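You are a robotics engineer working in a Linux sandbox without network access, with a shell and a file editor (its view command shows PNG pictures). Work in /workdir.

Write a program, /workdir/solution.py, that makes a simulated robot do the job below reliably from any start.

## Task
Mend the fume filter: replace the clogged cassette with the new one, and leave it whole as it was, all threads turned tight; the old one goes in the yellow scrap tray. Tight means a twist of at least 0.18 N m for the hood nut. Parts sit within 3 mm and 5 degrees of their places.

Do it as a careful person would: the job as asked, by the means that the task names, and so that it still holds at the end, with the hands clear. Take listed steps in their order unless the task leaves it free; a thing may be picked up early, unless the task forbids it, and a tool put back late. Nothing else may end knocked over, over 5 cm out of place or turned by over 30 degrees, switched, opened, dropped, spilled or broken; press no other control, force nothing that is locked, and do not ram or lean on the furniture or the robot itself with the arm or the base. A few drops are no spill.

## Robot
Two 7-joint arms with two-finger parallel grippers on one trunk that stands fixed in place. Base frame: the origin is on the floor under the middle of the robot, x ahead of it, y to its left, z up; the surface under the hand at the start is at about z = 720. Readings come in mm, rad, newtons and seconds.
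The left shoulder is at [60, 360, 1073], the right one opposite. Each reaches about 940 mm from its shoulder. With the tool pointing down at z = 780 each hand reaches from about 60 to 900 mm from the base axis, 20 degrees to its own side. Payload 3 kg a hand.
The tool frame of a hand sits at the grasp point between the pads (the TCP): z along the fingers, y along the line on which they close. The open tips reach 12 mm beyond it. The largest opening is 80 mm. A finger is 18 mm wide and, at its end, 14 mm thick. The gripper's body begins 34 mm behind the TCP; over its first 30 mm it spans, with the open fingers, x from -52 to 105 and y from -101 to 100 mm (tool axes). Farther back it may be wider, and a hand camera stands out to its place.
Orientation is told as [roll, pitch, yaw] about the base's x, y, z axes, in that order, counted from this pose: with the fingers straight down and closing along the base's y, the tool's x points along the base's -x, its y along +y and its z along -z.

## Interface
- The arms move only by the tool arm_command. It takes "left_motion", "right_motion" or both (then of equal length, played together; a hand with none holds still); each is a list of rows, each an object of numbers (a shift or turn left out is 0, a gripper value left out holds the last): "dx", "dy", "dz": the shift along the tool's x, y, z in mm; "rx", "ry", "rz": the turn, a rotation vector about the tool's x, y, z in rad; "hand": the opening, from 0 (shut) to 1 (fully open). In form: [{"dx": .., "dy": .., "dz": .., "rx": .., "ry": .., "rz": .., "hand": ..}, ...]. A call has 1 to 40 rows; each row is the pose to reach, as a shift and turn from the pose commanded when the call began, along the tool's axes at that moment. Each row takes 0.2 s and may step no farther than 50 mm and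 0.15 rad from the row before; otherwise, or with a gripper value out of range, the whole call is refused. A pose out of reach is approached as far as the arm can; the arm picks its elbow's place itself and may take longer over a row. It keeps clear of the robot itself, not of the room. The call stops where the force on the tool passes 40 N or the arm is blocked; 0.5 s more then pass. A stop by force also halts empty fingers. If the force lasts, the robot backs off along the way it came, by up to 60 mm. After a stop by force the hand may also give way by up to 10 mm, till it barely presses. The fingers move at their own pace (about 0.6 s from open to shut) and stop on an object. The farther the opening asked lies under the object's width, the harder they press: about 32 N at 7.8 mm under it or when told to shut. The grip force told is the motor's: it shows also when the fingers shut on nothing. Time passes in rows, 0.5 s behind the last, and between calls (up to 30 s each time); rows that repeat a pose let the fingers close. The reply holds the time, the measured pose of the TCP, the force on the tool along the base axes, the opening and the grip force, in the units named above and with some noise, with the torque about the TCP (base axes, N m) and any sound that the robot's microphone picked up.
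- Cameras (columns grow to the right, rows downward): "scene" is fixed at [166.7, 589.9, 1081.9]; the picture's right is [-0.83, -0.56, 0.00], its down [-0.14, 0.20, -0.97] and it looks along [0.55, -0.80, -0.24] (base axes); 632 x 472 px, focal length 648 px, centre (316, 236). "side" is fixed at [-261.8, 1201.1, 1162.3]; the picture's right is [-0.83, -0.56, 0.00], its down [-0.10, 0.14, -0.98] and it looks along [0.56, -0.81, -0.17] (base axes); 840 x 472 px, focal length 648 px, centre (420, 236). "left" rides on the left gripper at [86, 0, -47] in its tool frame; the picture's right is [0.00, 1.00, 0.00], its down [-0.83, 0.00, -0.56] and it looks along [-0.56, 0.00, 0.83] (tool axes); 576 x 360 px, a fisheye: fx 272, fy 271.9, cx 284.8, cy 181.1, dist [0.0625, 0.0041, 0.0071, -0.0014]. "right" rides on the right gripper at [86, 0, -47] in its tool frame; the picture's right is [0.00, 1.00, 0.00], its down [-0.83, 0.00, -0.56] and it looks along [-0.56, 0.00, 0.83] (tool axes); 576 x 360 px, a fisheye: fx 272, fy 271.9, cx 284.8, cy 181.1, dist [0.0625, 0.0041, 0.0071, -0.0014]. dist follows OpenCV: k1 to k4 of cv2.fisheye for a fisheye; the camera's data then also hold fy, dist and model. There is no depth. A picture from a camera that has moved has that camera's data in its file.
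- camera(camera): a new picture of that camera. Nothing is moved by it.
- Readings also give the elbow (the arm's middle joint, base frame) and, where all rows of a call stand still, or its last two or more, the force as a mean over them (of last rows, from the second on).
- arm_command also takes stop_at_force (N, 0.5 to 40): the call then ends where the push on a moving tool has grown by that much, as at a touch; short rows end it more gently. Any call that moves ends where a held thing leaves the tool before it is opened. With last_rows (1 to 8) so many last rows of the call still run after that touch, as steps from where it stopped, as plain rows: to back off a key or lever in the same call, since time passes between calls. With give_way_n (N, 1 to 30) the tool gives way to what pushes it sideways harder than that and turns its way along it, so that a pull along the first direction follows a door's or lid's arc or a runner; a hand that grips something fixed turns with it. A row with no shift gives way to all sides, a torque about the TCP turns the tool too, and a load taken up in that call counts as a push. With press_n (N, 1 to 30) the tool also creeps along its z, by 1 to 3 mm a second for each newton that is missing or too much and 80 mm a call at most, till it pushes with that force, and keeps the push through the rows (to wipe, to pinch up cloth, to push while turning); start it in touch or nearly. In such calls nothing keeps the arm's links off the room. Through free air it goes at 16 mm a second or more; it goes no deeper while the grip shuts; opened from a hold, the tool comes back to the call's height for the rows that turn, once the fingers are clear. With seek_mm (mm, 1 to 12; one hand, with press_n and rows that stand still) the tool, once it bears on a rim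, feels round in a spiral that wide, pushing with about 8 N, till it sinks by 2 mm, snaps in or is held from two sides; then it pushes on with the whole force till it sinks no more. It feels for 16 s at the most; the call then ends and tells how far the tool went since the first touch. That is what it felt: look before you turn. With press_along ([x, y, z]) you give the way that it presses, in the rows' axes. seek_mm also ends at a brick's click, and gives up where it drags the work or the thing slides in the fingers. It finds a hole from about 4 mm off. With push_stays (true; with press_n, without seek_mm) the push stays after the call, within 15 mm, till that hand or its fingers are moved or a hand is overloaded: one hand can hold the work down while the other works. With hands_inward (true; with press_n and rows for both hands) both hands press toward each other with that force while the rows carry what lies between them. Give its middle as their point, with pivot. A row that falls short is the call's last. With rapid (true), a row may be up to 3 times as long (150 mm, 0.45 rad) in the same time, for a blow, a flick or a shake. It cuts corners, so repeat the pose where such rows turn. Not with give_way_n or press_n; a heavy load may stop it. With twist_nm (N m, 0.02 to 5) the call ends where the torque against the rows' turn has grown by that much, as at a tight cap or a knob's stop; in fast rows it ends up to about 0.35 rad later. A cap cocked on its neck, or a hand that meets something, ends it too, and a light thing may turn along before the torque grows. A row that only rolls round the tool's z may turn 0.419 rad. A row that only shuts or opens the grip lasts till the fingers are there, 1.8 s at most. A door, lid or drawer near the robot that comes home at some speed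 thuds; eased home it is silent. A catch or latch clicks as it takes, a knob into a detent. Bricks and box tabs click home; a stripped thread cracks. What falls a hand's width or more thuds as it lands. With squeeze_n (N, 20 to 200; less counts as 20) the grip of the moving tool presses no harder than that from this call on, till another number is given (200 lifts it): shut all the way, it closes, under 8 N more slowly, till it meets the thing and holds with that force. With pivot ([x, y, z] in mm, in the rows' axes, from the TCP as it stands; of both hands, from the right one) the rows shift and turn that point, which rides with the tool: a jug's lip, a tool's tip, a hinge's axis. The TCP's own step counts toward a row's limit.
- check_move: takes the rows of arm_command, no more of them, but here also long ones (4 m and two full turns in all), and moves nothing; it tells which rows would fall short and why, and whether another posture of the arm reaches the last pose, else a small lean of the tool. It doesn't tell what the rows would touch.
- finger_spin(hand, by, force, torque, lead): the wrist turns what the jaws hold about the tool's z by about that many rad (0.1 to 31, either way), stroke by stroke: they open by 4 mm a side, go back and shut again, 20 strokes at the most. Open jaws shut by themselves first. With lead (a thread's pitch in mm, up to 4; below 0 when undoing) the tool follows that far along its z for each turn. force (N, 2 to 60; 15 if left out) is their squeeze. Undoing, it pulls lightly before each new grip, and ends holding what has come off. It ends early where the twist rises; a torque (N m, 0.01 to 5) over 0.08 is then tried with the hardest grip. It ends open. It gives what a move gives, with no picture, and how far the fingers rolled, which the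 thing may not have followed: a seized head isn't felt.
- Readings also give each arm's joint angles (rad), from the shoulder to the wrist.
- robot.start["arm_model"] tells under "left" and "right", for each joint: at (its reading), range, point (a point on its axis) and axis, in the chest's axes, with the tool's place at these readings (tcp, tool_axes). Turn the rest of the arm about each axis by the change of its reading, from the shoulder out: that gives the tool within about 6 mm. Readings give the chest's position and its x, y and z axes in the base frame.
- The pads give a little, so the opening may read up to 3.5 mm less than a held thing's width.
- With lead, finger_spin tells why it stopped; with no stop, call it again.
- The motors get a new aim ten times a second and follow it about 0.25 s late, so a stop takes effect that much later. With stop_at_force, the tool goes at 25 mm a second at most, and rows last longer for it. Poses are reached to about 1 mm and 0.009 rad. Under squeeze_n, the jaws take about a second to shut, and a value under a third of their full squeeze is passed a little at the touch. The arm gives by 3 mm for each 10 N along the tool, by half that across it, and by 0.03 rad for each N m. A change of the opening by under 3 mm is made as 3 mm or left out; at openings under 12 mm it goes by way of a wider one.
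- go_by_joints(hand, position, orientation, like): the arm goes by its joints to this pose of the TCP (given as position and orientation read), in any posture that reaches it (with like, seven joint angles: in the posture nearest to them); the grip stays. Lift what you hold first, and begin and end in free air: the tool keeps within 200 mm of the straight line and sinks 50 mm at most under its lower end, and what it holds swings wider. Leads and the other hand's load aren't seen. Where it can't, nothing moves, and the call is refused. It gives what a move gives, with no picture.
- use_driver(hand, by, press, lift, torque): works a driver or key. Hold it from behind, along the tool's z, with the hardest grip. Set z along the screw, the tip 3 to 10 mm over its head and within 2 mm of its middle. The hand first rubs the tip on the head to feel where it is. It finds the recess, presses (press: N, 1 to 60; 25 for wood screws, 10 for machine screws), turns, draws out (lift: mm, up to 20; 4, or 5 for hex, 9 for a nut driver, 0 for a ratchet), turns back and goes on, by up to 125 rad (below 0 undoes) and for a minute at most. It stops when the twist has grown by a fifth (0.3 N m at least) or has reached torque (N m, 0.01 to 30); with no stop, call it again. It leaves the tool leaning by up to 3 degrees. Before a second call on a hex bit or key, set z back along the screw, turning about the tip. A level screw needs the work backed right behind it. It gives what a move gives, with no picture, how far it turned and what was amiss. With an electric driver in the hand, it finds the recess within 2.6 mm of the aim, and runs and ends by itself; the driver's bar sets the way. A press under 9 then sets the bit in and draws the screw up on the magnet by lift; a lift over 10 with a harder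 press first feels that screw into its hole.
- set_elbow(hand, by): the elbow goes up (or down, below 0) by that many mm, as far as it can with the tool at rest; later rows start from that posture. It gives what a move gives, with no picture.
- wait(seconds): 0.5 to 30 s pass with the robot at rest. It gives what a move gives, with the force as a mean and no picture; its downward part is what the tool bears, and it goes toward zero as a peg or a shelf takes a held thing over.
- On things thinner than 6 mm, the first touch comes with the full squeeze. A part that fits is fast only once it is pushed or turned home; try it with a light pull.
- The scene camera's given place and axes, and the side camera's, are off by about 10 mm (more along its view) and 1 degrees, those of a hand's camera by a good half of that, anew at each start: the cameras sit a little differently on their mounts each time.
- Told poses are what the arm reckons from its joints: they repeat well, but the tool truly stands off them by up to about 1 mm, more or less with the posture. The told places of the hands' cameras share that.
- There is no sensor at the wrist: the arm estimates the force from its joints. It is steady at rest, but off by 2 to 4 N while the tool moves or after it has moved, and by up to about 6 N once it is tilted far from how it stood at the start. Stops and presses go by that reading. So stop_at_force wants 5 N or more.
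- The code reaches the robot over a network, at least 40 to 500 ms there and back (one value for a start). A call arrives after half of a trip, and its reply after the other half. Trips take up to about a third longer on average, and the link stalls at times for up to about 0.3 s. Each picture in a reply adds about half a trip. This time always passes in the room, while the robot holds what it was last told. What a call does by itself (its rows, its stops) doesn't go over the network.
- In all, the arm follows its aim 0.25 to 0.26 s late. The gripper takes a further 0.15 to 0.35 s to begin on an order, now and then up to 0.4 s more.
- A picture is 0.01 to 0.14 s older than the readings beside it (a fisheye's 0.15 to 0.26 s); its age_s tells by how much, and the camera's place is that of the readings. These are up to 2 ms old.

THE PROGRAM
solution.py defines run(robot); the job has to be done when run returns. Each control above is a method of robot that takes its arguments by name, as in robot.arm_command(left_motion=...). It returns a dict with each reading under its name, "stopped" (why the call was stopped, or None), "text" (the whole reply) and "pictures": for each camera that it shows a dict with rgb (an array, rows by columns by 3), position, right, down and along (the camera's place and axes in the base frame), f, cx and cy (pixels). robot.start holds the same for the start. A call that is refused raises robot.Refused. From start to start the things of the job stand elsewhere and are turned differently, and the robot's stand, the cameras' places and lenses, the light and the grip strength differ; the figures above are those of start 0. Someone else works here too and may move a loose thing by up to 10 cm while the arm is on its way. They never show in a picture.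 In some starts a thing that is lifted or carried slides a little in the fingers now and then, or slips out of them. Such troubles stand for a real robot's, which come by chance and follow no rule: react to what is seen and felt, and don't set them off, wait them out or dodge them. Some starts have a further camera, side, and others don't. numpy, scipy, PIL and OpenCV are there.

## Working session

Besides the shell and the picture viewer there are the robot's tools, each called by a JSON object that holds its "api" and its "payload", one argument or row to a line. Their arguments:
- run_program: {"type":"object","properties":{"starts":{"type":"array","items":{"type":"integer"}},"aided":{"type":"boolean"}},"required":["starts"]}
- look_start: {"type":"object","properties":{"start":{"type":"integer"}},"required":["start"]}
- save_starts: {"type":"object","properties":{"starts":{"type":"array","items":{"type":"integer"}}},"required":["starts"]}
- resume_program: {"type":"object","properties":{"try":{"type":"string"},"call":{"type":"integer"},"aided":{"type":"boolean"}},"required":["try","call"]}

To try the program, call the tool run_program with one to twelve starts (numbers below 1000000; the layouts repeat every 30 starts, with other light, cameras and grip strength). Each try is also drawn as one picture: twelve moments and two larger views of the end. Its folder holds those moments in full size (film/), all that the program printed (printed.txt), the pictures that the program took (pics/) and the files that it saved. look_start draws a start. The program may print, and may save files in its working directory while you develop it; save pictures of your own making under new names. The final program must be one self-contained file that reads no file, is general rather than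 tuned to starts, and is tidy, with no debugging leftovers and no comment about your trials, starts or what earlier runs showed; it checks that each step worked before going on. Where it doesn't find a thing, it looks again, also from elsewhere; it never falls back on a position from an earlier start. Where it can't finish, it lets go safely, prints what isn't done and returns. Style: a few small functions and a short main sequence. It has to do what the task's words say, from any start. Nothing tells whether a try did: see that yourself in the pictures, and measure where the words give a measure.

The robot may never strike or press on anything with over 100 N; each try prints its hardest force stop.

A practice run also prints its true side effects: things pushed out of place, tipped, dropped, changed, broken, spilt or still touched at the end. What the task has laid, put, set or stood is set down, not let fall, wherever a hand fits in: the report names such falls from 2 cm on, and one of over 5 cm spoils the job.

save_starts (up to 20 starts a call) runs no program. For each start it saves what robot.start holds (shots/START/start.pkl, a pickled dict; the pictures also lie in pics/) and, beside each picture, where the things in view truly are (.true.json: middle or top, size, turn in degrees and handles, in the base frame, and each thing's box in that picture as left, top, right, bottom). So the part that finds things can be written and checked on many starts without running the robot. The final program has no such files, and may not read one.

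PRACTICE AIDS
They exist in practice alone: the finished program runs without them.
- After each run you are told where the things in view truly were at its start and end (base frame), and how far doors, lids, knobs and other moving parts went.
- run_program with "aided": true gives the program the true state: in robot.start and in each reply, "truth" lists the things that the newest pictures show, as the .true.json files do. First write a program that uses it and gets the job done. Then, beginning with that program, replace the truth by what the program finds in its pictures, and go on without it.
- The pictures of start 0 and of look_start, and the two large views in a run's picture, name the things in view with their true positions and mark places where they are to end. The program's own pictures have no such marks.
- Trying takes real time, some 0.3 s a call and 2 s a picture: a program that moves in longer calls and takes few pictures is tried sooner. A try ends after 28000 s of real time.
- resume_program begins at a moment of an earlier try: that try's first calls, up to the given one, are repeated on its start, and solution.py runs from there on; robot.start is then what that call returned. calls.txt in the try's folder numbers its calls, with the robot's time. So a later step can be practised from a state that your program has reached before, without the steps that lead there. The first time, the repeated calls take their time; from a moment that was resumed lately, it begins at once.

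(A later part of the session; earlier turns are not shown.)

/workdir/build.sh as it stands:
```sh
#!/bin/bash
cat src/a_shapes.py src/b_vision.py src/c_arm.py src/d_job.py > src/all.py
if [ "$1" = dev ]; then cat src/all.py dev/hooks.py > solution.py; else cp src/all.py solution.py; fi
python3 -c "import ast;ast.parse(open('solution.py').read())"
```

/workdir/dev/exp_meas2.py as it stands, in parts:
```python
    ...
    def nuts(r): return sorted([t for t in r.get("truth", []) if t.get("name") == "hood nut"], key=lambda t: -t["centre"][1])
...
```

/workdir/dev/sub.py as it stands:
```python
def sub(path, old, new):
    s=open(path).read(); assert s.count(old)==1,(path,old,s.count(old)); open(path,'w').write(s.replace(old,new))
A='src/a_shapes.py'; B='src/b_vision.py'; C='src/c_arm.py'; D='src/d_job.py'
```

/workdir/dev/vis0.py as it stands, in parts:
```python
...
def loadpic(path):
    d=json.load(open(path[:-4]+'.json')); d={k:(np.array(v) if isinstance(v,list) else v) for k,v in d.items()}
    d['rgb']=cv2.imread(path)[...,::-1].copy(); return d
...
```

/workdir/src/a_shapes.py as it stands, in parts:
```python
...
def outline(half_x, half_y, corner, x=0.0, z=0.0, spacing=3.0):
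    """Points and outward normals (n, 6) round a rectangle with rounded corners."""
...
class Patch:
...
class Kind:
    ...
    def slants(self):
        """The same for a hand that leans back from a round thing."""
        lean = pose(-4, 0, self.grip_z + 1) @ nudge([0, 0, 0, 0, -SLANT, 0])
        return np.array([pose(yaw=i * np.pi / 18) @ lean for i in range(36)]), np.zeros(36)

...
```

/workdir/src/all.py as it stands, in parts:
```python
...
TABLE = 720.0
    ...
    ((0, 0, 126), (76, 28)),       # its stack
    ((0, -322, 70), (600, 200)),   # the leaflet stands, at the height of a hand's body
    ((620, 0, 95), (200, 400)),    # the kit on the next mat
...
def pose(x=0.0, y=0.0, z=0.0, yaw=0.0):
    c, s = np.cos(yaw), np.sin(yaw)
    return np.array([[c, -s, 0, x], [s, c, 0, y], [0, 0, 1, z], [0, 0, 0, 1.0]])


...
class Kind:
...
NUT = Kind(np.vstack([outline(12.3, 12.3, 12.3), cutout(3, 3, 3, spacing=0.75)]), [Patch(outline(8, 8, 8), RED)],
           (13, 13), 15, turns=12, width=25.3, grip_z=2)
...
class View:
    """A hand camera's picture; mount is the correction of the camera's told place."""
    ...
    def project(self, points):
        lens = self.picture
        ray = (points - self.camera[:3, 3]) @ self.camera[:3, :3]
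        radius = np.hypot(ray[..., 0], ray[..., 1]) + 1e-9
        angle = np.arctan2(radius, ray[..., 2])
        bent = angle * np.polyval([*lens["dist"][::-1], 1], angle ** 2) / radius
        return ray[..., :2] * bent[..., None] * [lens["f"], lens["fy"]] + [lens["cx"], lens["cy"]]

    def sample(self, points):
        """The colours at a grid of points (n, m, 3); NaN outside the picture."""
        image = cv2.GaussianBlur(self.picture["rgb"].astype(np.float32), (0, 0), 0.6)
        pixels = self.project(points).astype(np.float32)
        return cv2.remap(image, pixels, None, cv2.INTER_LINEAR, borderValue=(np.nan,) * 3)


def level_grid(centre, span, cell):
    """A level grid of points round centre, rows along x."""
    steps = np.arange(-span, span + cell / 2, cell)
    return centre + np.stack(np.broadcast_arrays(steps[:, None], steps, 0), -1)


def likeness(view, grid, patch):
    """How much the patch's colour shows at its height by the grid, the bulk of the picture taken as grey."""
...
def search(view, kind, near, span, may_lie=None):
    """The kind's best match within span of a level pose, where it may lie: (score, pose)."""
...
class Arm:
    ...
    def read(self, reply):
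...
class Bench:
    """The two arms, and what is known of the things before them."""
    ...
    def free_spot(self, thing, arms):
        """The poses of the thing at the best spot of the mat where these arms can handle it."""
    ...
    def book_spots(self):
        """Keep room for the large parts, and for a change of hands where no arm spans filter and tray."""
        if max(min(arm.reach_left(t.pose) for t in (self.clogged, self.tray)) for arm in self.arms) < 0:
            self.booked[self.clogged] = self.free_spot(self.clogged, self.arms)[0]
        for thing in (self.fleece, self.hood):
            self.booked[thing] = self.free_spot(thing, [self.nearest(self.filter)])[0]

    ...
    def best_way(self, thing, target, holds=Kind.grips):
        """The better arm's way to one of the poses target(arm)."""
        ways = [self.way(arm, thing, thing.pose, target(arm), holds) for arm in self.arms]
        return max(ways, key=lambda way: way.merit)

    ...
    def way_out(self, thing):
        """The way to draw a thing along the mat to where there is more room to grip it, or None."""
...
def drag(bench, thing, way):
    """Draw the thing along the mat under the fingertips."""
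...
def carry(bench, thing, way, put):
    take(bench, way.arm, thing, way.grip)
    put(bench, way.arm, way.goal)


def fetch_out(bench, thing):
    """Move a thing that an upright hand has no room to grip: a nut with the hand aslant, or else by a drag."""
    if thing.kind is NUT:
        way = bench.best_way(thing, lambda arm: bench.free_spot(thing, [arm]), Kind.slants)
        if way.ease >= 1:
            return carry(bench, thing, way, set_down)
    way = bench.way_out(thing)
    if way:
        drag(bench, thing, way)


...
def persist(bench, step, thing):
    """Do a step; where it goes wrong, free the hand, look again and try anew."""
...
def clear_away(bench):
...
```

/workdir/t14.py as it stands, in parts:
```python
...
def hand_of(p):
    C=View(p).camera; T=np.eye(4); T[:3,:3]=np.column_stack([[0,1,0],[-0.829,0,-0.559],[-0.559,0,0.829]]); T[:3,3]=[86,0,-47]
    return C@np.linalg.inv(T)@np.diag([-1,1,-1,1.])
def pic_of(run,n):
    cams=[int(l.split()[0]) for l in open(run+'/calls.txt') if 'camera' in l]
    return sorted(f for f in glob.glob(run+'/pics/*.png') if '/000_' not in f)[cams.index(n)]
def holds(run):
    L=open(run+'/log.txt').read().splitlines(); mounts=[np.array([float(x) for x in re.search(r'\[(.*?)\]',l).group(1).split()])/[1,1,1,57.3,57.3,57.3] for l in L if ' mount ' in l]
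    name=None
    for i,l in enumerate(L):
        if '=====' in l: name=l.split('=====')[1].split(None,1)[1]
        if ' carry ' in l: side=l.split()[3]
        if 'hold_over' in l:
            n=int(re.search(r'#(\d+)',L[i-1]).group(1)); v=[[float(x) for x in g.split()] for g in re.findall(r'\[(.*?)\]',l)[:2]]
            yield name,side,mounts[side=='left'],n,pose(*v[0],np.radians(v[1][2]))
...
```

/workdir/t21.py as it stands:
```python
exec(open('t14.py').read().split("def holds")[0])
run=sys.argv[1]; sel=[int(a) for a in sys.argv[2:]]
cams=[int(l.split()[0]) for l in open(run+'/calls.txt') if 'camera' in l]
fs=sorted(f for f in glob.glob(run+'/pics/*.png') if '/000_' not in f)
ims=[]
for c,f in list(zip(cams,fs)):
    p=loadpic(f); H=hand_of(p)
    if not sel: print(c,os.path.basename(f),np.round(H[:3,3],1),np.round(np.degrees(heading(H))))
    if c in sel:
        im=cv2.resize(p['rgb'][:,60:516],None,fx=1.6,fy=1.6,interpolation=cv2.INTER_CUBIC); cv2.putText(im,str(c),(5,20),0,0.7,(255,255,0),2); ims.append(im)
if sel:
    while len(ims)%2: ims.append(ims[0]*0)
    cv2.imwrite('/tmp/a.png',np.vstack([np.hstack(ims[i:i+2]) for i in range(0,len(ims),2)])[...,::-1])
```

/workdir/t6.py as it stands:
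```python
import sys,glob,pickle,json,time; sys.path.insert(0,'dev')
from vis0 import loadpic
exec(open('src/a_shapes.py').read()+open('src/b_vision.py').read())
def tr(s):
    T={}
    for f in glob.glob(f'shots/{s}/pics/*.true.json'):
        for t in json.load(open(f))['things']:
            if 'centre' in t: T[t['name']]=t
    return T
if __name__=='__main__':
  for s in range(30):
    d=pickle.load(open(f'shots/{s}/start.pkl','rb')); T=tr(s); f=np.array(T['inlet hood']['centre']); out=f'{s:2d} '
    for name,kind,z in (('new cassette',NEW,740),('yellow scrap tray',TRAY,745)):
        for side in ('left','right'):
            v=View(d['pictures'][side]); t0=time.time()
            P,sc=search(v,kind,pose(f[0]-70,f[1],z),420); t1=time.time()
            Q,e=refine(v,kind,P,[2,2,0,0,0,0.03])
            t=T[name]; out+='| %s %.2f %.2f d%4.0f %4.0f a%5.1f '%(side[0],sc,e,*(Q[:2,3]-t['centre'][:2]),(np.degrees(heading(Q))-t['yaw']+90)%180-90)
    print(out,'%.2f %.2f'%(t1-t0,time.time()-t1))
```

```bash
cd /workdir; python3 - <<'E'
exec(open('dev/sub.py').read())
sub(A,"((0, -322, 70), (600, 200)),   # the leaflet stands, at the height of a hand's body","((0, -322, 265), (600, 200)),  # the leaflet stands")
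sub(D,'''    if thing.kind is NUT:
        way = bench.best_way(thing, lambda arm: bench.free_spot(thing, [arm]), Kind.slants)
        if way.ease >= 1:
            return carry(bench, thing, way, set_down)
    way = bench.way_out(thing)
    if way:
        drag(bench, thing, way)
''','''    upright = bench.way_out(thing)
    if thing.kind is NUT:
        aslant = bench.best_way(thing, lambda arm: bench.free_spot(thing, [arm]), Kind.slants)
        if aslant.ease >= (min(upright.ease, 1) if upright else -3):
            return carry(bench, thing, aslant, set_down)
    if upright:
        drag(bench, thing, upright)
''')
E
./build.sh dev; python3 t41.py | sed -n 4,20p
cat > dev/exp_231.py <<'E'

def _run(robot):
    bench = Bench(robot)
    L, R = bench.arms
    R.mount = np.r_[-2.95,-6.66,-2.02, np.radians([0.03,-0.05,0])]; R.filter = pose(823.8,171.8, TABLE, np.radians(90.4))
    L.mount = np.r_[2.05,3.11,2.67, np.radians([-.71,.12,.01])]; L.filter = pose(824.1,171.7, TABLE, np.radians(90.4))
    bench.filter = L.filter; bench.working = L
    for t in bench.things[:6]: t.pose = bench.filter @ t.seat
    bench.new.pose=pose(808.5,480.1,740,np.radians(93.6)); bench.tray.pose=pose(726.6,-80.9,745,np.radians(78.5))
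    bench.book_spots()
    bench.nuts[0].pose = pose(884.9,343.6, 735, np.radians(60.1))
    steps = [(park, bench.nuts[0]), (refit, bench.nuts[0]), (run_down, bench.nuts[0]), (tighten, bench.nuts[0])]
    try:
        for s in steps: persist(bench, *s)
    except Stuck as e: print(e)
    clear_away(bench)
E
cat src/all.py dev/hooks.py dev/exp_231.py > solution.py
```

```text
upright [[-46. -41. -47. -41. -45. -41. -46. -41. -47. -28. -28. -28.]]
slant [[ -37.  -41.  -43.  -41.  -50.  -63.  -75.  -85.  -94. -101. -106. -109.
  -110. -109. -105. -100.  -92.  -83.  -72.  -60.  -49.  -41.  -43.  -41.
   -37.  -30.  -20.   -9.   -0.   -5.  -15.  -14.   -2.   -6.  -19.  -29.]]
spare [   4.   -9.  -23.  -37.  -50.  -63.  -75.  -85.  -94. -101. -106. -109.
 -110. -109. -105. -100.  -92.  -83.  -72.  -60.  -47.  -33.  -19.   -6.
    7.   19.   29.   38.   44.   47.   48.   47.   42.   36.   27.   16.]
yaw [  60.   70.   80.   90.  100.  110.  120.  130.  140.  150.  160.  170.
 -180. -170. -160. -150. -140. -130. -120. -110. -100.  -90.  -80.  -70.
  -60.  -50.  -40.  -30.  -20.  -10.    0.   10.   20.   30.   40.   50.]
left -0.4254023903986308 [808. 322. 735.] -19.900000000000023
0.15 [-42. -45. -45. -41. -48. -51. -51. -52. -56. -59. -61. -63. -63. -62.
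 -61. -58. -55. -51. -51. -51. -48. -41. -44. -45. -42. -36. -27. -16.
  -2.  -4.  -6.  -4.  -1. -15. -27. -36.] [-13. -18. -24. -30. -36. -42. -47. -52. -56. -59. -61. -63. -63. -62.
 -61. -58. -55. -51. -46. -40. -35. -29. -23. -17. -11.  -6.  -2.   1.
   4.   5.   6.   5.   3.   1.  -3.  -8.]
    [116, 0, 0, 0, 37, 250, 250, 434, 250, 250, 36, 7, 0, -54, 144, 453]
```

{"api": "resume_program", "payload": {
  "try": "048_start231",
  "call": 68,
  "aided": true
}}

```text
start 231: the program ran to its end; ended at 2368 s after 190 calls; force stops 0; side effects: none; picture: runs/049_start231/film.png
truly, at the start (base frame, mm): carbon cassette middle [825.0, 170.0, 780.0], turned -90.0 degrees; new cassette middle [811.0, 479.0, 730.0], turned -87.0 degrees; fleece cassette middle [825.0, 170.0, 820.0], turned -90.0 degrees; inlet hood middle [825.0, 170.0, 847.0], turned -90.0 degrees; hood nut middle [825.0, 236.0, 845.0], turned -90.0 degrees; hood nut middle [825.0, 104.0, 845.0], turned -90.0 degrees; clogged cassette middle [825.0, 170.0, 800.0], turned -90.0 degrees; yellow scrap tray top [723.0, -84.0, 724.0], turned -102.0 degrees; yellow scrap tray middle [723.0, -84.0, 732.0], turned -102.0 degrees
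truly, at the end (base frame, mm): carbon cassette middle [825.0, 170.0, 780.0], turned -90.0 degrees; new cassette middle [811.0, 485.0, 730.0], turned -87.0 degrees; fleece cassette middle [825.0, 170.0, 820.0], turned -90.0 degrees; inlet hood middle [825.0, 170.0, 847.0], turned -90.0 degrees; hood nut middle [825.0, 236.0, 846.0], turned -119.0 degrees; hood nut middle [825.0, 104.0, 845.0], turned -90.0 degrees; clogged cassette middle [825.0, 170.0, 800.0], turned -90.0 degrees; yellow scrap tray top [723.0, -84.0, 724.0], turned -102.0 degrees; vacuum former sheet frame middle [755.0, -530.0, 1023.0], slid to 190.0 (shut 0.0, open 190.0)
truly, parts that move: vacuum former sheet frame slides from 0 (shut) to 190 (open) mm: 190 at the start, 190 to 190 on the way, 190 at the end
Trying again: the fingers missed the hood nut.
Trying again: the hood nut slipped out of the fingers.
Trying again: a hood nut does not come to bear.
Trying again: a hood nut does not come to bear.
Trying again: a hood nut does not come to bear.
dev time limit
```

```bash
cd /workdir; cut -c1-210 runs/049_start231/log.txt | head -90
```

```text
   0.0 #0 ===== park hood nut
   0.0 #0   way_out left [0.0 0.0 12.0][0.0 0.0 -90.0] goal [832.9 373.6 735.0][0.0 0.0 60.1] ease -26.6
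   0.0 #0 carry left grip [-0.7 3.9 3.0][0.0 -21.8 -80.0] goal [808.1 321.6 735.0][0.0 0.0 30.4] ease -0.4 set_down
 326.0 #5    search z 735 span 130 -> 0.31
 326.0 #5   locate hood nut [877.0 346.6 735.0][0.0 0.0 60.1] est-true [-11.0 5.6 0.5] dyaw -89.9 tilt 180
 331.2 #8   lower False off [0.7 -0.0 0.0] F[1.0 0.0 0.2] M[0.16 0.07 0.04] w 49.0 
 333.1 #9 !! Mishap the fingers missed the hood nut in take
 333.1 #9 --- recover hood nut
 337.7 #13   locate hood nut [891.5 342.4 735.0][0.0 0.0 60.1] est-true [-2.5 2.4 0.5] dyaw 86.1 tilt 180
 337.7 #13   way_out left [0.0 0.0 12.0][0.0 0.0 -90.0] goal [833.5 357.9 735.0][0.0 0.0 60.1] ease -33.1
 337.7 #13 carry left grip [-3.1 2.6 3.0][0.0 -21.8 -40.0] goal [808.1 321.6 735.0][0.0 0.0 0.4] ease 1.8 set_down
 350.3 #18    search z 735 span 130 -> 0.30
 355.4 #22    search z 735 span 450 -> 0.53
 355.4 #22   locate hood nut [891.6 341.3 735.0][0.0 0.0 60.1] est-true [-2.4 1.3 0.5] dyaw 86.1 tilt 180
 367.2 #26   lower False off [0.3 0.0 0.5] F[-0.4 0.6 1.1] M[0.00 -0.06 0.01] w 49.0 
 373.2 #28   taken F[0.9 0.0 -1.0] M[0.26 -0.06 0.01] w 25.0 est-true [-2.2 0.7 0.2] dyaw 86.0 tilt 180
 382.4 #32    refine 0.49 [-0.1 0.1 -0.3 -0.0 -0.0 -0.0]
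 383.8 #33   hold_over slide 0.4 hold [2.6 0.0 -4.3][14.4 16.5 42.1] est-true [-2.0 2.6 0.8] dyaw 85.5 tilt 180
 386.9 #34   lower True off [0.7 0.3 10.3] F[0.6 -0.1 0.4] M[0.02 0.01 -0.02] w 25.0 est-true [-1.2 2.8 -0.2] dyaw 85.5 tilt 180
 390.7 #38    search z 735 span 130 -> 0.32
 390.7 #38   locate hood nut [807.9 321.8 735.0][0.0 0.0 0.5] est-true [-2.1 2.8 0.5] dyaw 86.5 tilt 180
 390.7 #38 ===== refit hood nut
 390.7 #38 carry left grip [0.0 0.0 2.0][0.0 0.0 -90.0] goal [823.6 237.7 853.0][0.0 0.0 30.4] ease 10.0 start_thread
 402.6 #44   locate hood nut [808.8 321.8 735.0][0.0 0.0 0.5] est-true [-1.2 2.8 0.5] dyaw 86.5 tilt 180
 407.9 #47   lower False off [0.3 0.3 -0.7] F[0.9 1.9 -0.7] M[-0.11 0.08 0.09] w 49.0 
 413.9 #49   taken F[1.9 -1.0 -1.8] M[0.28 0.27 -0.06] w 24.7 est-true [-0.1 2.9 0.2] dyaw 86.9 tilt 180
 415.2 #50 STOP stopped in row 4 (left hand): the held thing left the tool; the commanded pose is now the measured one
 415.2 #50 SOUND ['heard: thud']
 415.2 #50 !! Mishap the hood nut slipped out of the fingers in move
 415.2 #50 --- recover hood nut
 417.8 #53    search z 735 span 130 -> 0.02
 417.8 #53    search z 853 span 130 -> 0.01
 417.8 #53    search z 861 span 130 -> 0.01
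 422.3 #56    search z 853 span 450 -> 0.39
 422.3 #56    search z 861 span 450 -> 0.33
 422.3 #56   locate hood nut [812.4 380.6 735.0][0.0 0.0 23.5] est-true [-1.6 0.6 0.5] dyaw 68.5 tilt 180
 422.3 #56 carry left grip [0.0 0.0 2.0][0.0 0.0 -120.0] goal [823.6 237.7 853.0][0.0 0.0 60.4] ease 10.0 start_thread
 435.3 #61    search z 735 span 130 -> 0.43
 435.3 #61   locate hood nut [813.0 382.7 735.0][0.0 0.0 23.5] est-true [-1.0 2.7 0.5] dyaw 68.5 tilt 180
 440.4 #64   lower False off [0.4 -0.1 0.7] F[0.9 0.3 0.3] M[0.10 0.16 0.02] w 49.0 
 446.4 #66   taken F[-0.1 0.5 -0.8] M[0.09 0.03 0.02] w 24.7 est-true [-0.3 2.5 0.3] dyaw 64.6 tilt 180
 450.8 #70    refine 0.48 [-0.2 -0.5 -0.3 -0.0 0.0 0.0]
 452.2 #71   hold_over slide 0.6 hold [-0.0 0.0 -2.0][0.0 0.0 120.0] est-true [-0.9 2.6 0.4] dyaw 64.6 tilt 179
 455.0 #72   lower True off [0.3 0.0 3.4] F[1.2 0.4 0.4] M[0.04 0.10 0.06] w 24.7 est-true [-0.0 1.7 -0.1] dyaw 64.6 tilt 179
 459.0 #73   move {'press_n': 5} False [825.1 237.3 854.3][0.1 0.5 -174.1] F[3.4 0.1 5.6] M[-0.04 0.12 -0.04] w 24.6
 460.5 #74   move {'stop_at_force': 6} True [825.4 237.4 855.3][0.1 0.5 -174.1] F[5.3 0.2 0.8] M[-0.04 0.08 -0.02] w 24.6
 463.2 #76 ===== run_down hood nut
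 473.9 #81   lower False off [0.7 -0.1 -0.1] F[1.3 0.2 -0.2] M[0.14 0.12 0.06] w 49.7 
 540.0 #82   spin 31 rolled 19.373 7  [824.8 236.4 856.4][-0.3 0.4 150.2] [(-150, 846), (-90, 845)] 
 614.9 #85   spin 31 rolled 19.373 7  [824.7 237.0 856.3][0.1 0.3 149.5] [(179, 846), (-90, 845)] 
 688.8 #88   spin 31 rolled 19.373 7  [824.3 236.8 857.0][-0.4 0.1 150.1] [(151, 846), (-90, 845)] 
 763.6 #91   spin 31 rolled 19.373 7  [825.0 238.0 857.7][-0.1 0.6 149.4] [(119, 846), (-90, 845)] 
 837.0 #94   spin 31 rolled 19.373 7  [824.8 238.2 857.3][-0.2 0.0 150.2] [(90, 846), (-90, 845)] 
 911.3 #97   spin 31 rolled 19.373 7  [825.3 237.5 856.8][0.3 0.2 149.6] [(57, 846), (-90, 845)] 
 984.5 #100   spin 31 rolled 19.373 7  [824.8 237.1 856.6][-0.2 0.3 149.3] [(28, 846), (-90, 845)] 
1058.1 #103   spin 31 rolled 19.373 7  [824.7 238.0 859.1][-0.3 1.0 149.8] [(0, 846), (-90, 845)] 
1065.7 #105 !! Mishap a hood nut does not come to bear in run_down
1065.7 #105 --- recover hood nut
1069.4 #109    search z 853 span 130 -> 0.35
1069.4 #109    search z 735 span 130 -> 0.31
1069.4 #109    search z 861 span 130 -> 0.43
1069.4 #109   locate hood nut [823.3 238.5 853.0][0.0 0.0 -54.1] est-true [-1.7 2.5 -0.5] dyaw -54.1 tilt 180
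1075.6 #113   lower False off [0.2 0.1 -0.3] F[0.7 1.3 0.8] M[0.00 0.19 0.03] w 49.7 
1142.1 #114   spin 31 rolled 19.897 7  [824.3 236.8 858.0][0.0 0.5 149.8] [(-60, 846), (-90, 845)] 
1216.5 #117   spin 31 rolled 19.897 7  [824.8 236.8 856.6][-0.5 0.8 149.3] [(-120, 846), (-90, 845)] 
1291.3 #120   spin 31 rolled 19.897 7  [823.9 237.2 857.3][-0.6 0.1 149.5] [(180, 846), (-90, 845)] 
1366.4 #123   spin 31 rolled 19.897 7  [825.1 236.8 856.4][-0.3 -0.1 149.7] [(119, 846), (-90, 845)] 
1442.1 #126   spin 31 rolled 19.897 7  [825.5 237.0 856.7][-0.2 0.8 149.7] [(60, 846), (-90, 845)] 
1517.7 #129   spin 31 rolled 19.897 7  [825.1 236.9 857.5][0.0 0.5 149.4] [(-6, 846), (-90, 845)] 
1592.9 #132   spin 31 rolled 19.897 7  [825.3 237.0 856.1][-0.1 0.3 149.9] [(-62, 846), (-90, 845)] 
1667.9 #135   spin 31 rolled 19.897 7  [824.7 238.3 857.3][0.3 0.3 149.6] [(-126, 846), (-90, 845)] 
1676.4 #137 !! Mishap a hood nut does not come to bear in run_down
1676.4 #137 --- recover hood nut
1679.8 #141    search z 853 span 130 -> 0.32
1679.8 #141    search z 735 span 130 -> 0.25
1679.8 #141    search z 861 span 130 -> 0.38
1679.8 #141   locate hood nut [817.6 234.4 853.0][0.0 0.0 -54.1] est-true [-7.4 -1.6 -0.5] dyaw 71.9 tilt 180
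1681.7 #143   locate new cassette [809.0 486.8 740.0][0.0 0.0 93.6] est-true [-2.0 1.8 0.0] dyaw 0.6 tilt 0
1684.1 #145    search z 745 span 130 -> 0.00
1689.3 #148   locate scrap tray [725.3 -82.4 745.0][0.0 0.0 78.7] est-true [2.3 1.6 0.5] dyaw 0.7 tilt 0
1701.6 #152   lower False off [-1.0 -0.3 0.5] F[-0.6 -0.6 -0.1] M[0.19 0.00 0.00] w 49.8 
1767.6 #153   spin 31 rolled 18.85 7  [825.0 237.5 856.9][-0.2 0.1 149.6] [(-120, 846), (-90, 845)] 
1839.5 #156   spin 31 rolled 18.85 7  [824.8 236.7 856.5][0.1 0.1 149.3] [(-118, 846), (-90, 845)] 
1911.6 #159   spin 31 rolled 18.85 7  [825.1 237.1 856.6][0.2 -0.3 149.7] [(-115, 846), (-90, 845)] 
1983.9 #162   spin 31 rolled 18.85 7  [824.2 237.3 857.6][-0.1 0.3 149.5] [(-117, 846), (-90, 845)] 
2057.5 #165   spin 31 rolled 18.85 7  [824.6 237.4 856.7][-0.2 -0.1 149.5] [(-117, 846), (-90, 845)] 
2129.6 #168   spin 31 rolled 18.85 7  [824.6 237.4 855.8][-0.6 -0.2 149.3] [(-115, 846), (-90, 845)] 
2202.0 #171   spin 31 rolled 18.85 7  [824.4 237.0 857.2][-0.7 0.5 149.4] [(-118, 846), (-90, 845)] 
2274.9 #174   spin 31 rolled 18.85 7  [824.6 236.9 856.0][-0.2 -0.2 149.5] [(-117, 846), (-90, 845)] 
2281.6 #176 !! Mishap a hood nut does not come to bear in run_down
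```

```bash
cd /workdir; python3 - <<'E'
exec(open('dev/sub.py').read())
sub(A,"((0, -322, 265), (600, 200)),  # the leaflet stands","((0, -322, 100), (600, 200)),  # the foot of the leaflet stands")
E
./build.sh dev; cat t10.py | head -50; python3 t21.py runs/049_start231 | head -30; tail -20 runs/042_start204/log.txt | cut -c1-200
```

```text
# offline planner check on all layouts
import pickle,time,types,sys
from t6 import tr
exec(open('src/all.py').read())
def sim(s,draw):
    d=pickle.load(open(f'shots/{s}/start.pkl','rb')); T=tr(s); b=Bench(types.SimpleNamespace(start=d))
    b.filter=pose(*T['inlet hood']['centre'][:2],720,np.pi/2)
    for a in b.arms: a.filter=b.filter
    for t in b.things[:5]: t.pose=b.filter@t.seat
    b.new.pose=pose(*T['new cassette']['centre'][:2],740,np.radians(T['new cassette']['yaw'])); b.tray.pose=pose(*T['yellow scrap tray']['centre'][:2],745,np.radians(T['yellow scrap tray']['yaw']))
    b.book_spots(); out=[]; im=np.full((330,760,3),255,np.uint8)
    draw.append(im); cv2.putText(im,str(s),(5,25),0,1,(0,0,0),2)
    def P(p): return np.round(np.stack([380-(p[...,1]-b.filter[1,3]),90-(p[...,0]-b.filter[0,3])],-1)).astype(np.int32)
    def box(T,half,col,th=1): cv2.polylines(im,[P(apply(T,np.array([[1,1,0],[1,-1,0],[-1,-1,0],[-1,1,0]])*[*half,0]))],True,col,th)
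    box(b.filter,(108,42),(0,0,0)); box(b.tray.pose,TRAY.half,(0,200,200),2); box(b.new.pose,NEW.half,(0,200,0),2); box(b.filter@pose(-26,65),(344,138),(200,200,200))
    if b.clogged in b.booked: box(b.booked[b.clogged],(70,22),(255,180,255))
    def do(t,w,direct,col):
        arm,grip,goal=w.arm,w.grip,w.goal
        e=(b.ease(arm,t,t.pose[None],grip[None])[0,0],b.ease(arm,t,goal[None],grip[None])[0,0]); off=np.linalg.norm(grip[:2,3])
        out.append('%s%s%s%s%s'%(t.name.split()[-1][:1].upper() if 'nut' in t.name else t.name[:2],arm.side[0],'' if direct else '*','' if min(e)>9 else '(%.0f,%.0f)'%e,'' if off<5 else '+%d'%off))
        t.pose=goal; b.booked.pop(t,None)
        if goal[2,3]<742: box(goal,t.kind.half,col or (255,0,255),2)
    def go(t,target,col=None):
        d=None if col else b.detour(t,target)
        if d: do(t,d,False,col)
        do(t,b.best_way(t,target),True,col)
    for t,c in zip(b.things[:4],((0,0,255),(0,0,255),(90,90,90),(255,0,0))): go(t,lambda arm:b.free_spot(t,[arm]),c)
    inside=np.array([pose(x,0,-1)@w for x in (0,-10,10) for w in NEW.ways_round()])
    go(b.clogged,lambda arm:b.tray.pose@inside)
    for t in (b.new,b.fleece,b.hood,*b.nuts[::-1]):
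        ways=t.kind.ways_round()[:1 if t in (b.hood,b.fleece) else None]; go(t,lambda arm:arm.filter@t.seat@ways)
    cv2.putText(im,str(s),(5,25),0,1,(0,0,0),2)
    return out
ims=[]
for s in range(30):
    try: print(s,*sim(s,ims),flush=True)
    except Stuck as e: print(s,e)
cv2.imwrite('v/a.png',cv2.resize(np.vstack([np.hstack(ims[i:i+4]) for i in range(0,28,4)]+[np.hstack(ims[28:]*2)]),None,fx=.6,fy=.6,interpolation=cv2.INTER_AREA))
2 085_left.png [807.3 321.5 900.2] -90.0
6 090_left.png [880.2 345.8 793. ] -20.0
9 099_left.png [873.2 348.8 899.9] -20.0
12 105_left.png [886.9 341.9 793.9] 20.0
15 109_left.png [ 797.1  302.9 1075.3] 0.0
18 120_left.png [803.6 324.6 777.6] -39.0
21 127_left.png [804.6 324.4 793.2] -40.0
23 133_left.png [806.5 322.  791.5] -90.0
27 143_left.png [819.9 256.8 899.5] -66.0
30 146_left.png [ 797.2  303.5 1075. ] -0.0
33 152_left.png [811.7 381.3 792. ] -96.0
36 161_left.png [823.2 237.6 881.7] -60.0
39 209_left.png [823.3 238.  900.1] 1.0
42 248_left.png [822.7 238.7 899.5] 31.0
44 250_left.png [822.7 238.7 899.5] 31.0
48 252_left.png [822.7 238.7 899.5] 31.0
68 255_left.png [ 682.2  -41.4 1074.2] -0.0
73 291_left.png [823.1 237.7 900.4] -30.0
 366.7 #80   lower False off [-0.1 0.0 -0.2] F[0.1 0.4 1.3] M[0.20 0.02 -0.08] w 49.0 
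 370.5 #82   move {'stop_at_force': 6} True [775.4 -45.2 855.0][-0.2 -0.2 59.9] F[2.9 3.2 1.1] M[0.08 -0.09 -0.11] w 24.8
 437.3 #83   spin -31 rolled -15.533 6  [775.0 -46.0 858.3][-0.6 0.9 -129.5] [(-30, 727), (80, 848)] 
 440.7 #85   move {'stop_at_force': 6} True [775.0 -46.0 858.3][-0.5 0.9 -129.5] F[-1.4 0.5 -0.1] M[-0.01 -0.09 -0.02] w 24.8
 502.7 #86   spin -31 rolled -12.392 5  [775.0 -45.9 860.5][-0.7 -0.1 -139.0] [(-30, 727), (71, 850)] 
 506.2 #88   move {'stop_at_force': 6} True [775.0 -45.9 860.5][-0.7 -0.1 -139.0] F[-0.6 -1.0 -0.7] M[0.16 0.06 0.01] w 24.8
 565.9 #89   spin -31 rolled -12.566 5 it has come off its thread and is still  [774.6 -45.8 866.9][-0.1 -0.5 -139.0] [(-30, 727), (70, 856)] 
 567.6 #90   taken F[1.0 0.2 -1.5] M[0.11 0.21 -0.06] w 24.8 est-true [-0.7 0.1 1.5] dyaw 1.0 tilt 1
 573.2 #91 STOP stopped in row 23 (right hand): the held thing left the tool; the commanded pose is now the measured one
 573.2 #91 SOUND ['heard: thud']
 573.2 #91 !! Mishap the hood nut slipped out of the fingers in move
 573.2 #91 --- recover hood nut
 576.8 #94    search z 735 span 130 -> 0.02
 581.9 #97    search z 735 span 450 -> 0.23
 587.3 #100    search z 735 span 450 -> 0.28
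 593.1 #103    search z 735 span 450 -> 0.25
 597.9 #106    search z 735 span 450 -> 0.22
 602.2 #109    search z 735 span 450 -> 0.23
 602.2 #109 !! Stuck the hood nut is nowhere to be seen in locate
 612.3 #113 END last goal [380.0 350.0 1100.0][0.0 0.0 0.0]
```

```bash
cd /workdir; (time python3 t10.py) 2>&1 | tail -36; python3 t21.py runs/042_start204 94 97 100 103
```

```text
0 Nl Nr inr flr clr nel+12 flr inr Nr Nl
1 Nl Nl inl flr clr nel+20 flr inl Nl Nl
2 Nl Nr inr flr clr nel flr inr Nr Nl
3 Nl Nl inl fll cll* clr nel(3,10) fll inl Nl Nl
4 Nl Nl inr fll clr nel fll inr Nr Nl
5 Nl Nl inl fll cll nel(3,10) fll inl Nl Nl
6 Nl Nl inl fll cll nel(8,10) fll inl Nl Nl
7 Nr Nl inl fll clr nel fll inl Nl Nr
8 Nl Nr inl fll clr(5,10)+20 nel(3,10) fll inl Nr Nl
9 Nl Nl inl fll cll nel fll inl Nl Nl
10 Nl Nr inl fll clr nel fll inl Nr Nl
11 Nl Nl inl fll cll* clr nel fll inl Nl Nl
12 Nl Nl inl fll cll* clr nel fll inl Nl Nl
13 Nl Nr inr flr clr nel(8,10)+12 flr inr Nr Nl
14 Nl Nl inl fll cll nel fll inl Nl Nl
15 Nl Nr inl flr clr nel flr inl Nr Nl
16 Nl Nl inr fll cll nel fll inr Nl Nl
17 Nl Nl inl fll cll* clr nel(5,10) fll inl Nl Nl
18 Nl Nl inl flr clr nel flr inl Nl Nl
19 Nl Nl inl fll cll* clr nel fll inl Nl Nl
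20 Nl Nr inr flr clr(10,7)+12 nel(10,1)+20 flr inr Nr Nl
21 Nl Nl(1,10) inl fll cll(10,8)+12 nel fll inl Nl(10,1) Nl
22 Nl Nl inl fll cll nel fll inl Nl Nl
23 Nl Nl inl fll cll nel fll inl Nl Nl
24 Nl Nr inl fll clr(5,10)+20 nel fll inl Nr Nl
25 Nl Nl inl fll(10,9) cll* clr nel fll(9,10) inl Nl Nl
26 Nl Nl(1,9) inl fll cll* clr nel fll inl Nl(10,1) Nl
27 Nl Nl inr fll clr nel fll inr Nl Nl
28 Nl Nr inl fll clr(5,10)+20 nel fll inl Nr Nl
29 Nl Nl inl fll cll nel(8,10) fll inl Nl Nl

real	2m14.621s
user	2m12.055s
sys	0m1.493s
```

View /tmp/a.png

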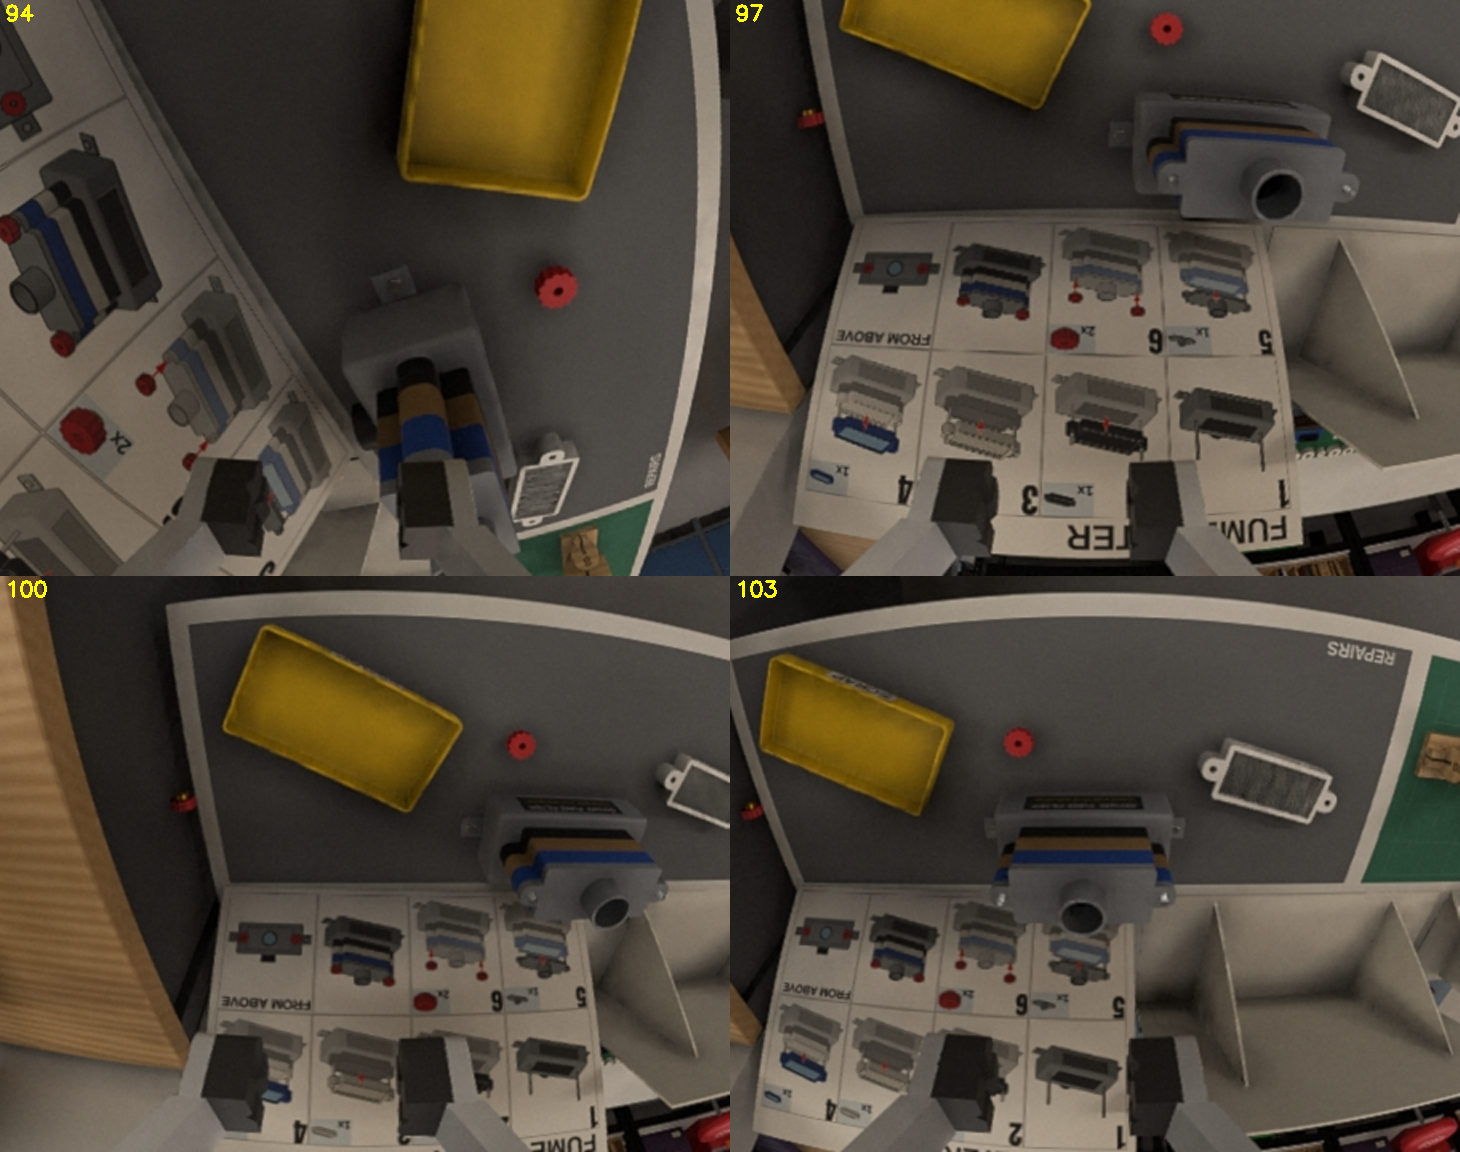

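```bash
cd /workdir; cat > t42.py <<'E'
exec(open('t14.py').read().split("def holds")[0])
import re
def crop(f):
    p=loadpic(f); return cv2.resize(p['rgb'][190:300,230:340],None,fx=3,fy=3,interpolation=cv2.INTER_CUBIC)
ims=[crop('runs/049_start231/pics/161_left.png'),crop('runs/049_start231/pics/120_left.png')]
for r in sorted(glob.glob('runs/048_start2*'))[:7]:
    cams=[int(l.split()[0]) for l in open(r+'/calls.txt') if 'camera' in l]
    fs=sorted(f for f in glob.glob(r+'/pics/*.png') if '/000_' not in f)
    L=open(r+'/log.txt').read().splitlines()
    i=next(i for i,l in enumerate(L) if 'start_thread' in l)
    c=next(int(re.search(r'#(\d+)',l)[1]) for l in L[i:] if 'refine' in l)
    ims.append(crop(fs[cams.index(c)]))
ims+= [ims[0]*0]*(-len(ims)%4)
cv2.imwrite('/tmp/a.png',np.vstack([np.hstack(ims[i:i+4]) for i in range(0,len(ims),4)])[...,::-1])
E
python3 t42.py; head -20 t14.py
```

```text
import sys,re,glob,os; sys.path.insert(0,'dev')
from vis0 import loadpic
exec(open('src/all.py').read())
def hand_of(p):
    C=View(p).camera; T=np.eye(4); T[:3,:3]=np.column_stack([[0,1,0],[-0.829,0,-0.559],[-0.559,0,0.829]]); T[:3,3]=[86,0,-47]
    return C@np.linalg.inv(T)@np.diag([-1,1,-1,1.])
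def pic_of(run,n):
    cams=[int(l.split()[0]) for l in open(run+'/calls.txt') if 'camera' in l]
    return sorted(f for f in glob.glob(run+'/pics/*.png') if '/000_' not in f)[cams.index(n)]
def holds(run):
    L=open(run+'/log.txt').read().splitlines(); mounts=[np.array([float(x) for x in re.search(r'\[(.*?)\]',l).group(1).split()])/[1,1,1,57.3,57.3,57.3] for l in L if ' mount ' in l]
    name=None
    for i,l in enumerate(L):
        if '=====' in l: name=l.split('=====')[1].split(None,1)[1]
        if ' carry ' in l: side=l.split()[3]
        if 'hold_over' in l:
            n=int(re.search(r'#(\d+)',L[i-1]).group(1)); v=[[float(x) for x in g.split()] for g in re.findall(r'\[(.*?)\]',l)[:2]]
            yield name,side,mounts[side=='left'],n,pose(*v[0],np.radians(v[1][2]))
if __name__=='__main__':
  for run in sorted(glob.glob('runs/017*')):
```

View /tmp/a.png

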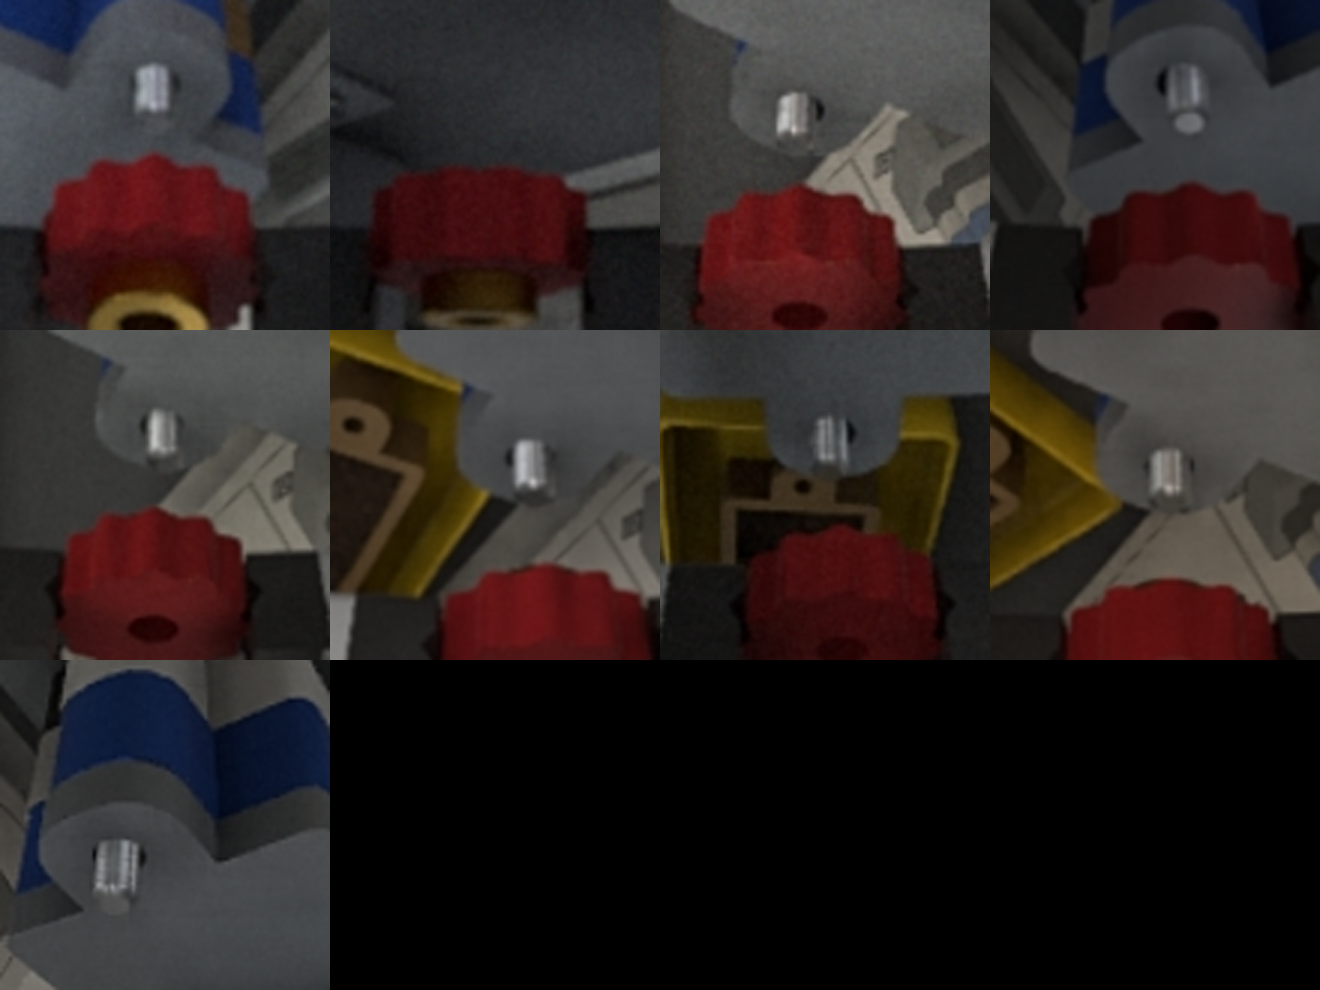

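```bash
cd /workdir; cat > t43.py <<'E'
exec(open('t14.py').read().split("if __name__")[0])
BOSS=Patch(outline(5,5,5),(0.5,0.37,0.13))
def test(p,mount,hold):
    v=View(p,mount); P=hand_of(p)@hold
    g=level_grid(P[:3,3],6,1)
    return likeness(v,g,BOSS).mean(), likeness(v,g,NUT.patches[0]).mean()
m=np.r_[2.05,3.11,2.67, np.radians([-.71,.12,.01])]
print('flipped',test(loadpic('runs/049_start231/pics/161_left.png'),m,pose(z=-2)),test(loadpic('runs/049_start231/pics/120_left.png'),m,np.linalg.inv(NUT.slants()[0][0])))
out=[]
for r in sorted(glob.glob('runs/04[48]_start2*')):
    try:
      for name,side,mount,n,hold in holds(r):
        if 'nut' in name: out.append(test(loadpic(pic_of(r,n)),mount,hold))
    except Exception as e: print(r,e)
out=np.array(out); print(len(out),out.min(0),out.max(0))
E
python3 t43.py
```

```text
flipped (np.float64(0.6748165100654376), np.float64(0.06104794027997668)) (np.float64(0.4071385421520032), np.float64(0.027591421690315716))
92 [0.0071841  0.09638546] [0.27415679 0.92149544]
```

```bash
cd /workdir; cat >> t43.py <<'E'
rows=[]
for r in sorted(glob.glob('runs/04[48]_start2*')):
      for name,side,mount,n,hold in holds(r):
        if 'nut' in name:
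            p=loadpic(pic_of(r,n)); b,red=test(p,mount,hold); u=View(p,mount).project((hand_of(p)@hold)[:3,3]).astype(int)
            rows.append((b-red,b,red,r,n,cv2.resize(p['rgb'][u[1]-50:u[1]+30,u[0]-50:u[0]+50],(300,240))))
rows.sort(key=lambda r:-r[0])
for r in rows[:8]: print(np.round(r[:3],2),r[3:5])
cv2.imwrite('/tmp/a.png',np.vstack([np.hstack([r[5] for r in rows[i:i+4]]) for i in (0,4)])[...,::-1])
E
python3 t43.py
```

```text
flipped (np.float64(0.6748165100654376), np.float64(0.06104794027997668)) (np.float64(0.4071385421520032), np.float64(0.027591421690315716))
92 [0.0071841  0.09638546] [0.27415679 0.92149544]
[0.12 0.22 0.1 ] ('runs/044_start217', 254)
[0.09 0.25 0.16] ('runs/044_start220', 250)
[0.09 0.24 0.15] ('runs/048_start234', 250)
[0.09 0.24 0.16] ('runs/048_start229', 65)
[0.08 0.25 0.17] ('runs/044_start217', 275)
[0.07 0.23 0.16] ('runs/048_start235', 94)
[0.05 0.26 0.21] ('runs/044_start221', 94)
[0.05 0.27 0.23] ('runs/048_start230', 271)
```

View /tmp/a.png

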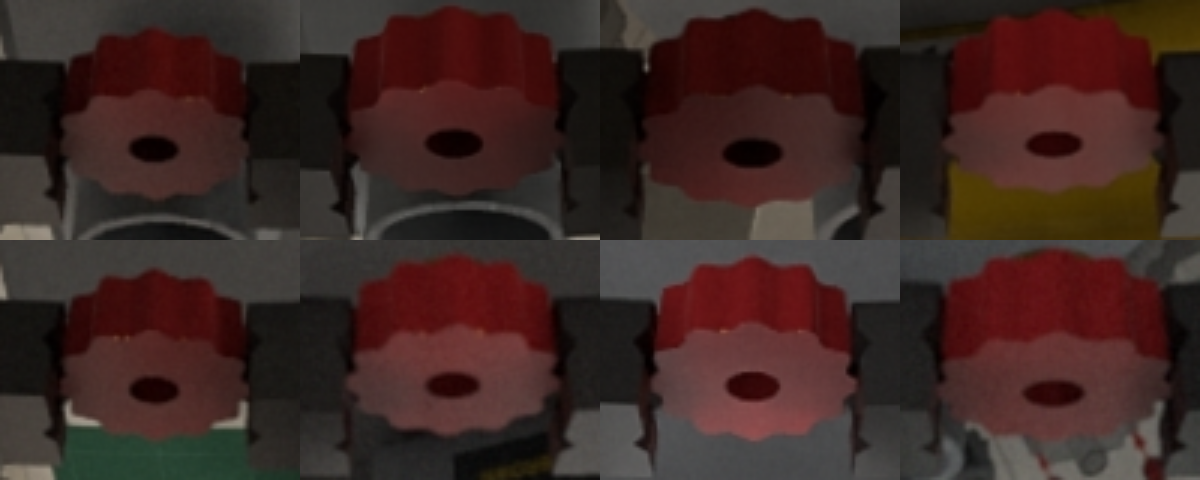

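```bash
cd /workdir; cat > t43.py <<'E'
exec(open('t14.py').read().split("if __name__")[0])
def test(p,mount,hold):
    v=View(p,mount); P=hand_of(p)@hold
    r,g,b=v.sample(level_grid(P[:3,3],5,1)).mean((0,1))
    return g/b,(g-b)/r
m=np.r_[2.05,3.11,2.67, np.radians([-.71,.12,.01])]
print('flipped',test(loadpic('runs/049_start231/pics/161_left.png'),m,pose(z=-2)),test(loadpic('runs/049_start231/pics/120_left.png'),m,np.linalg.inv(NUT.slants()[0][0])))
out=[]
for r in sorted(glob.glob('runs/04[248]_start2*')+glob.glob('runs/030*')):
    try:
      for name,side,mount,n,hold in holds(r):
        if 'nut' in name: out.append(test(loadpic(pic_of(r,n)),mount,hold))
    except Exception as e: print(r,e)
out=np.array(out); print(len(out),out.min(0),out.max(0))
E
python3 t43.py
```

```text
flipped (np.float32(1.9617013), np.float32(0.39197493)) (np.float32(1.3252554), np.float32(0.21402723))
runs/030_start200 [Errno 2] No such file or directory: 'runs/030_start200/log.txt'
runs/030_start201 [Errno 2] No such file or directory: 'runs/030_start201/log.txt'
runs/030_start202 [Errno 2] No such file or directory: 'runs/030_start202/log.txt'
runs/030_start203 [Errno 2] No such file or directory: 'runs/030_start203/log.txt'
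runs/030_start204 [Errno 2] No such file or directory: 'runs/030_start204/log.txt'
runs/030_start205 [Errno 2] No such file or directory: 'runs/030_start205/log.txt'
runs/030_start206 [Errno 2] No such file or directory: 'runs/030_start206/log.txt'
runs/030_start207 [Errno 2] No such file or directory: 'runs/030_start207/log.txt'
runs/030_start208 [Errno 2] No such file or directory: 'runs/030_start208/log.txt'
runs/030_start209 [Errno 2] No such file or directory: 'runs/030_start209/log.txt'
runs/030_start210 [Errno 2] No such file or directory: 'runs/030_start210/log.txt'
runs/030_start211 [Errno 2] No such file or directory: 'runs/030_start211/log.txt'
101 [nan nan] [nan nan]
```

```bash
cd /workdir; sed -i 's/out.min(0),out.max(0)/np.nanmin(out,0),np.nanmax(out,0),np.isnan(out).sum(0)/; s/+glob.glob(.runs\/030\*.)//' t43.py; python3 t43.py
```

```text
flipped (np.float32(1.9617013), np.float32(0.39197493)) (np.float32(1.3252554), np.float32(0.21402723))
101 [ 0.7901108 -0.0566856] [1.1443596  0.04532261] [2 2]
```

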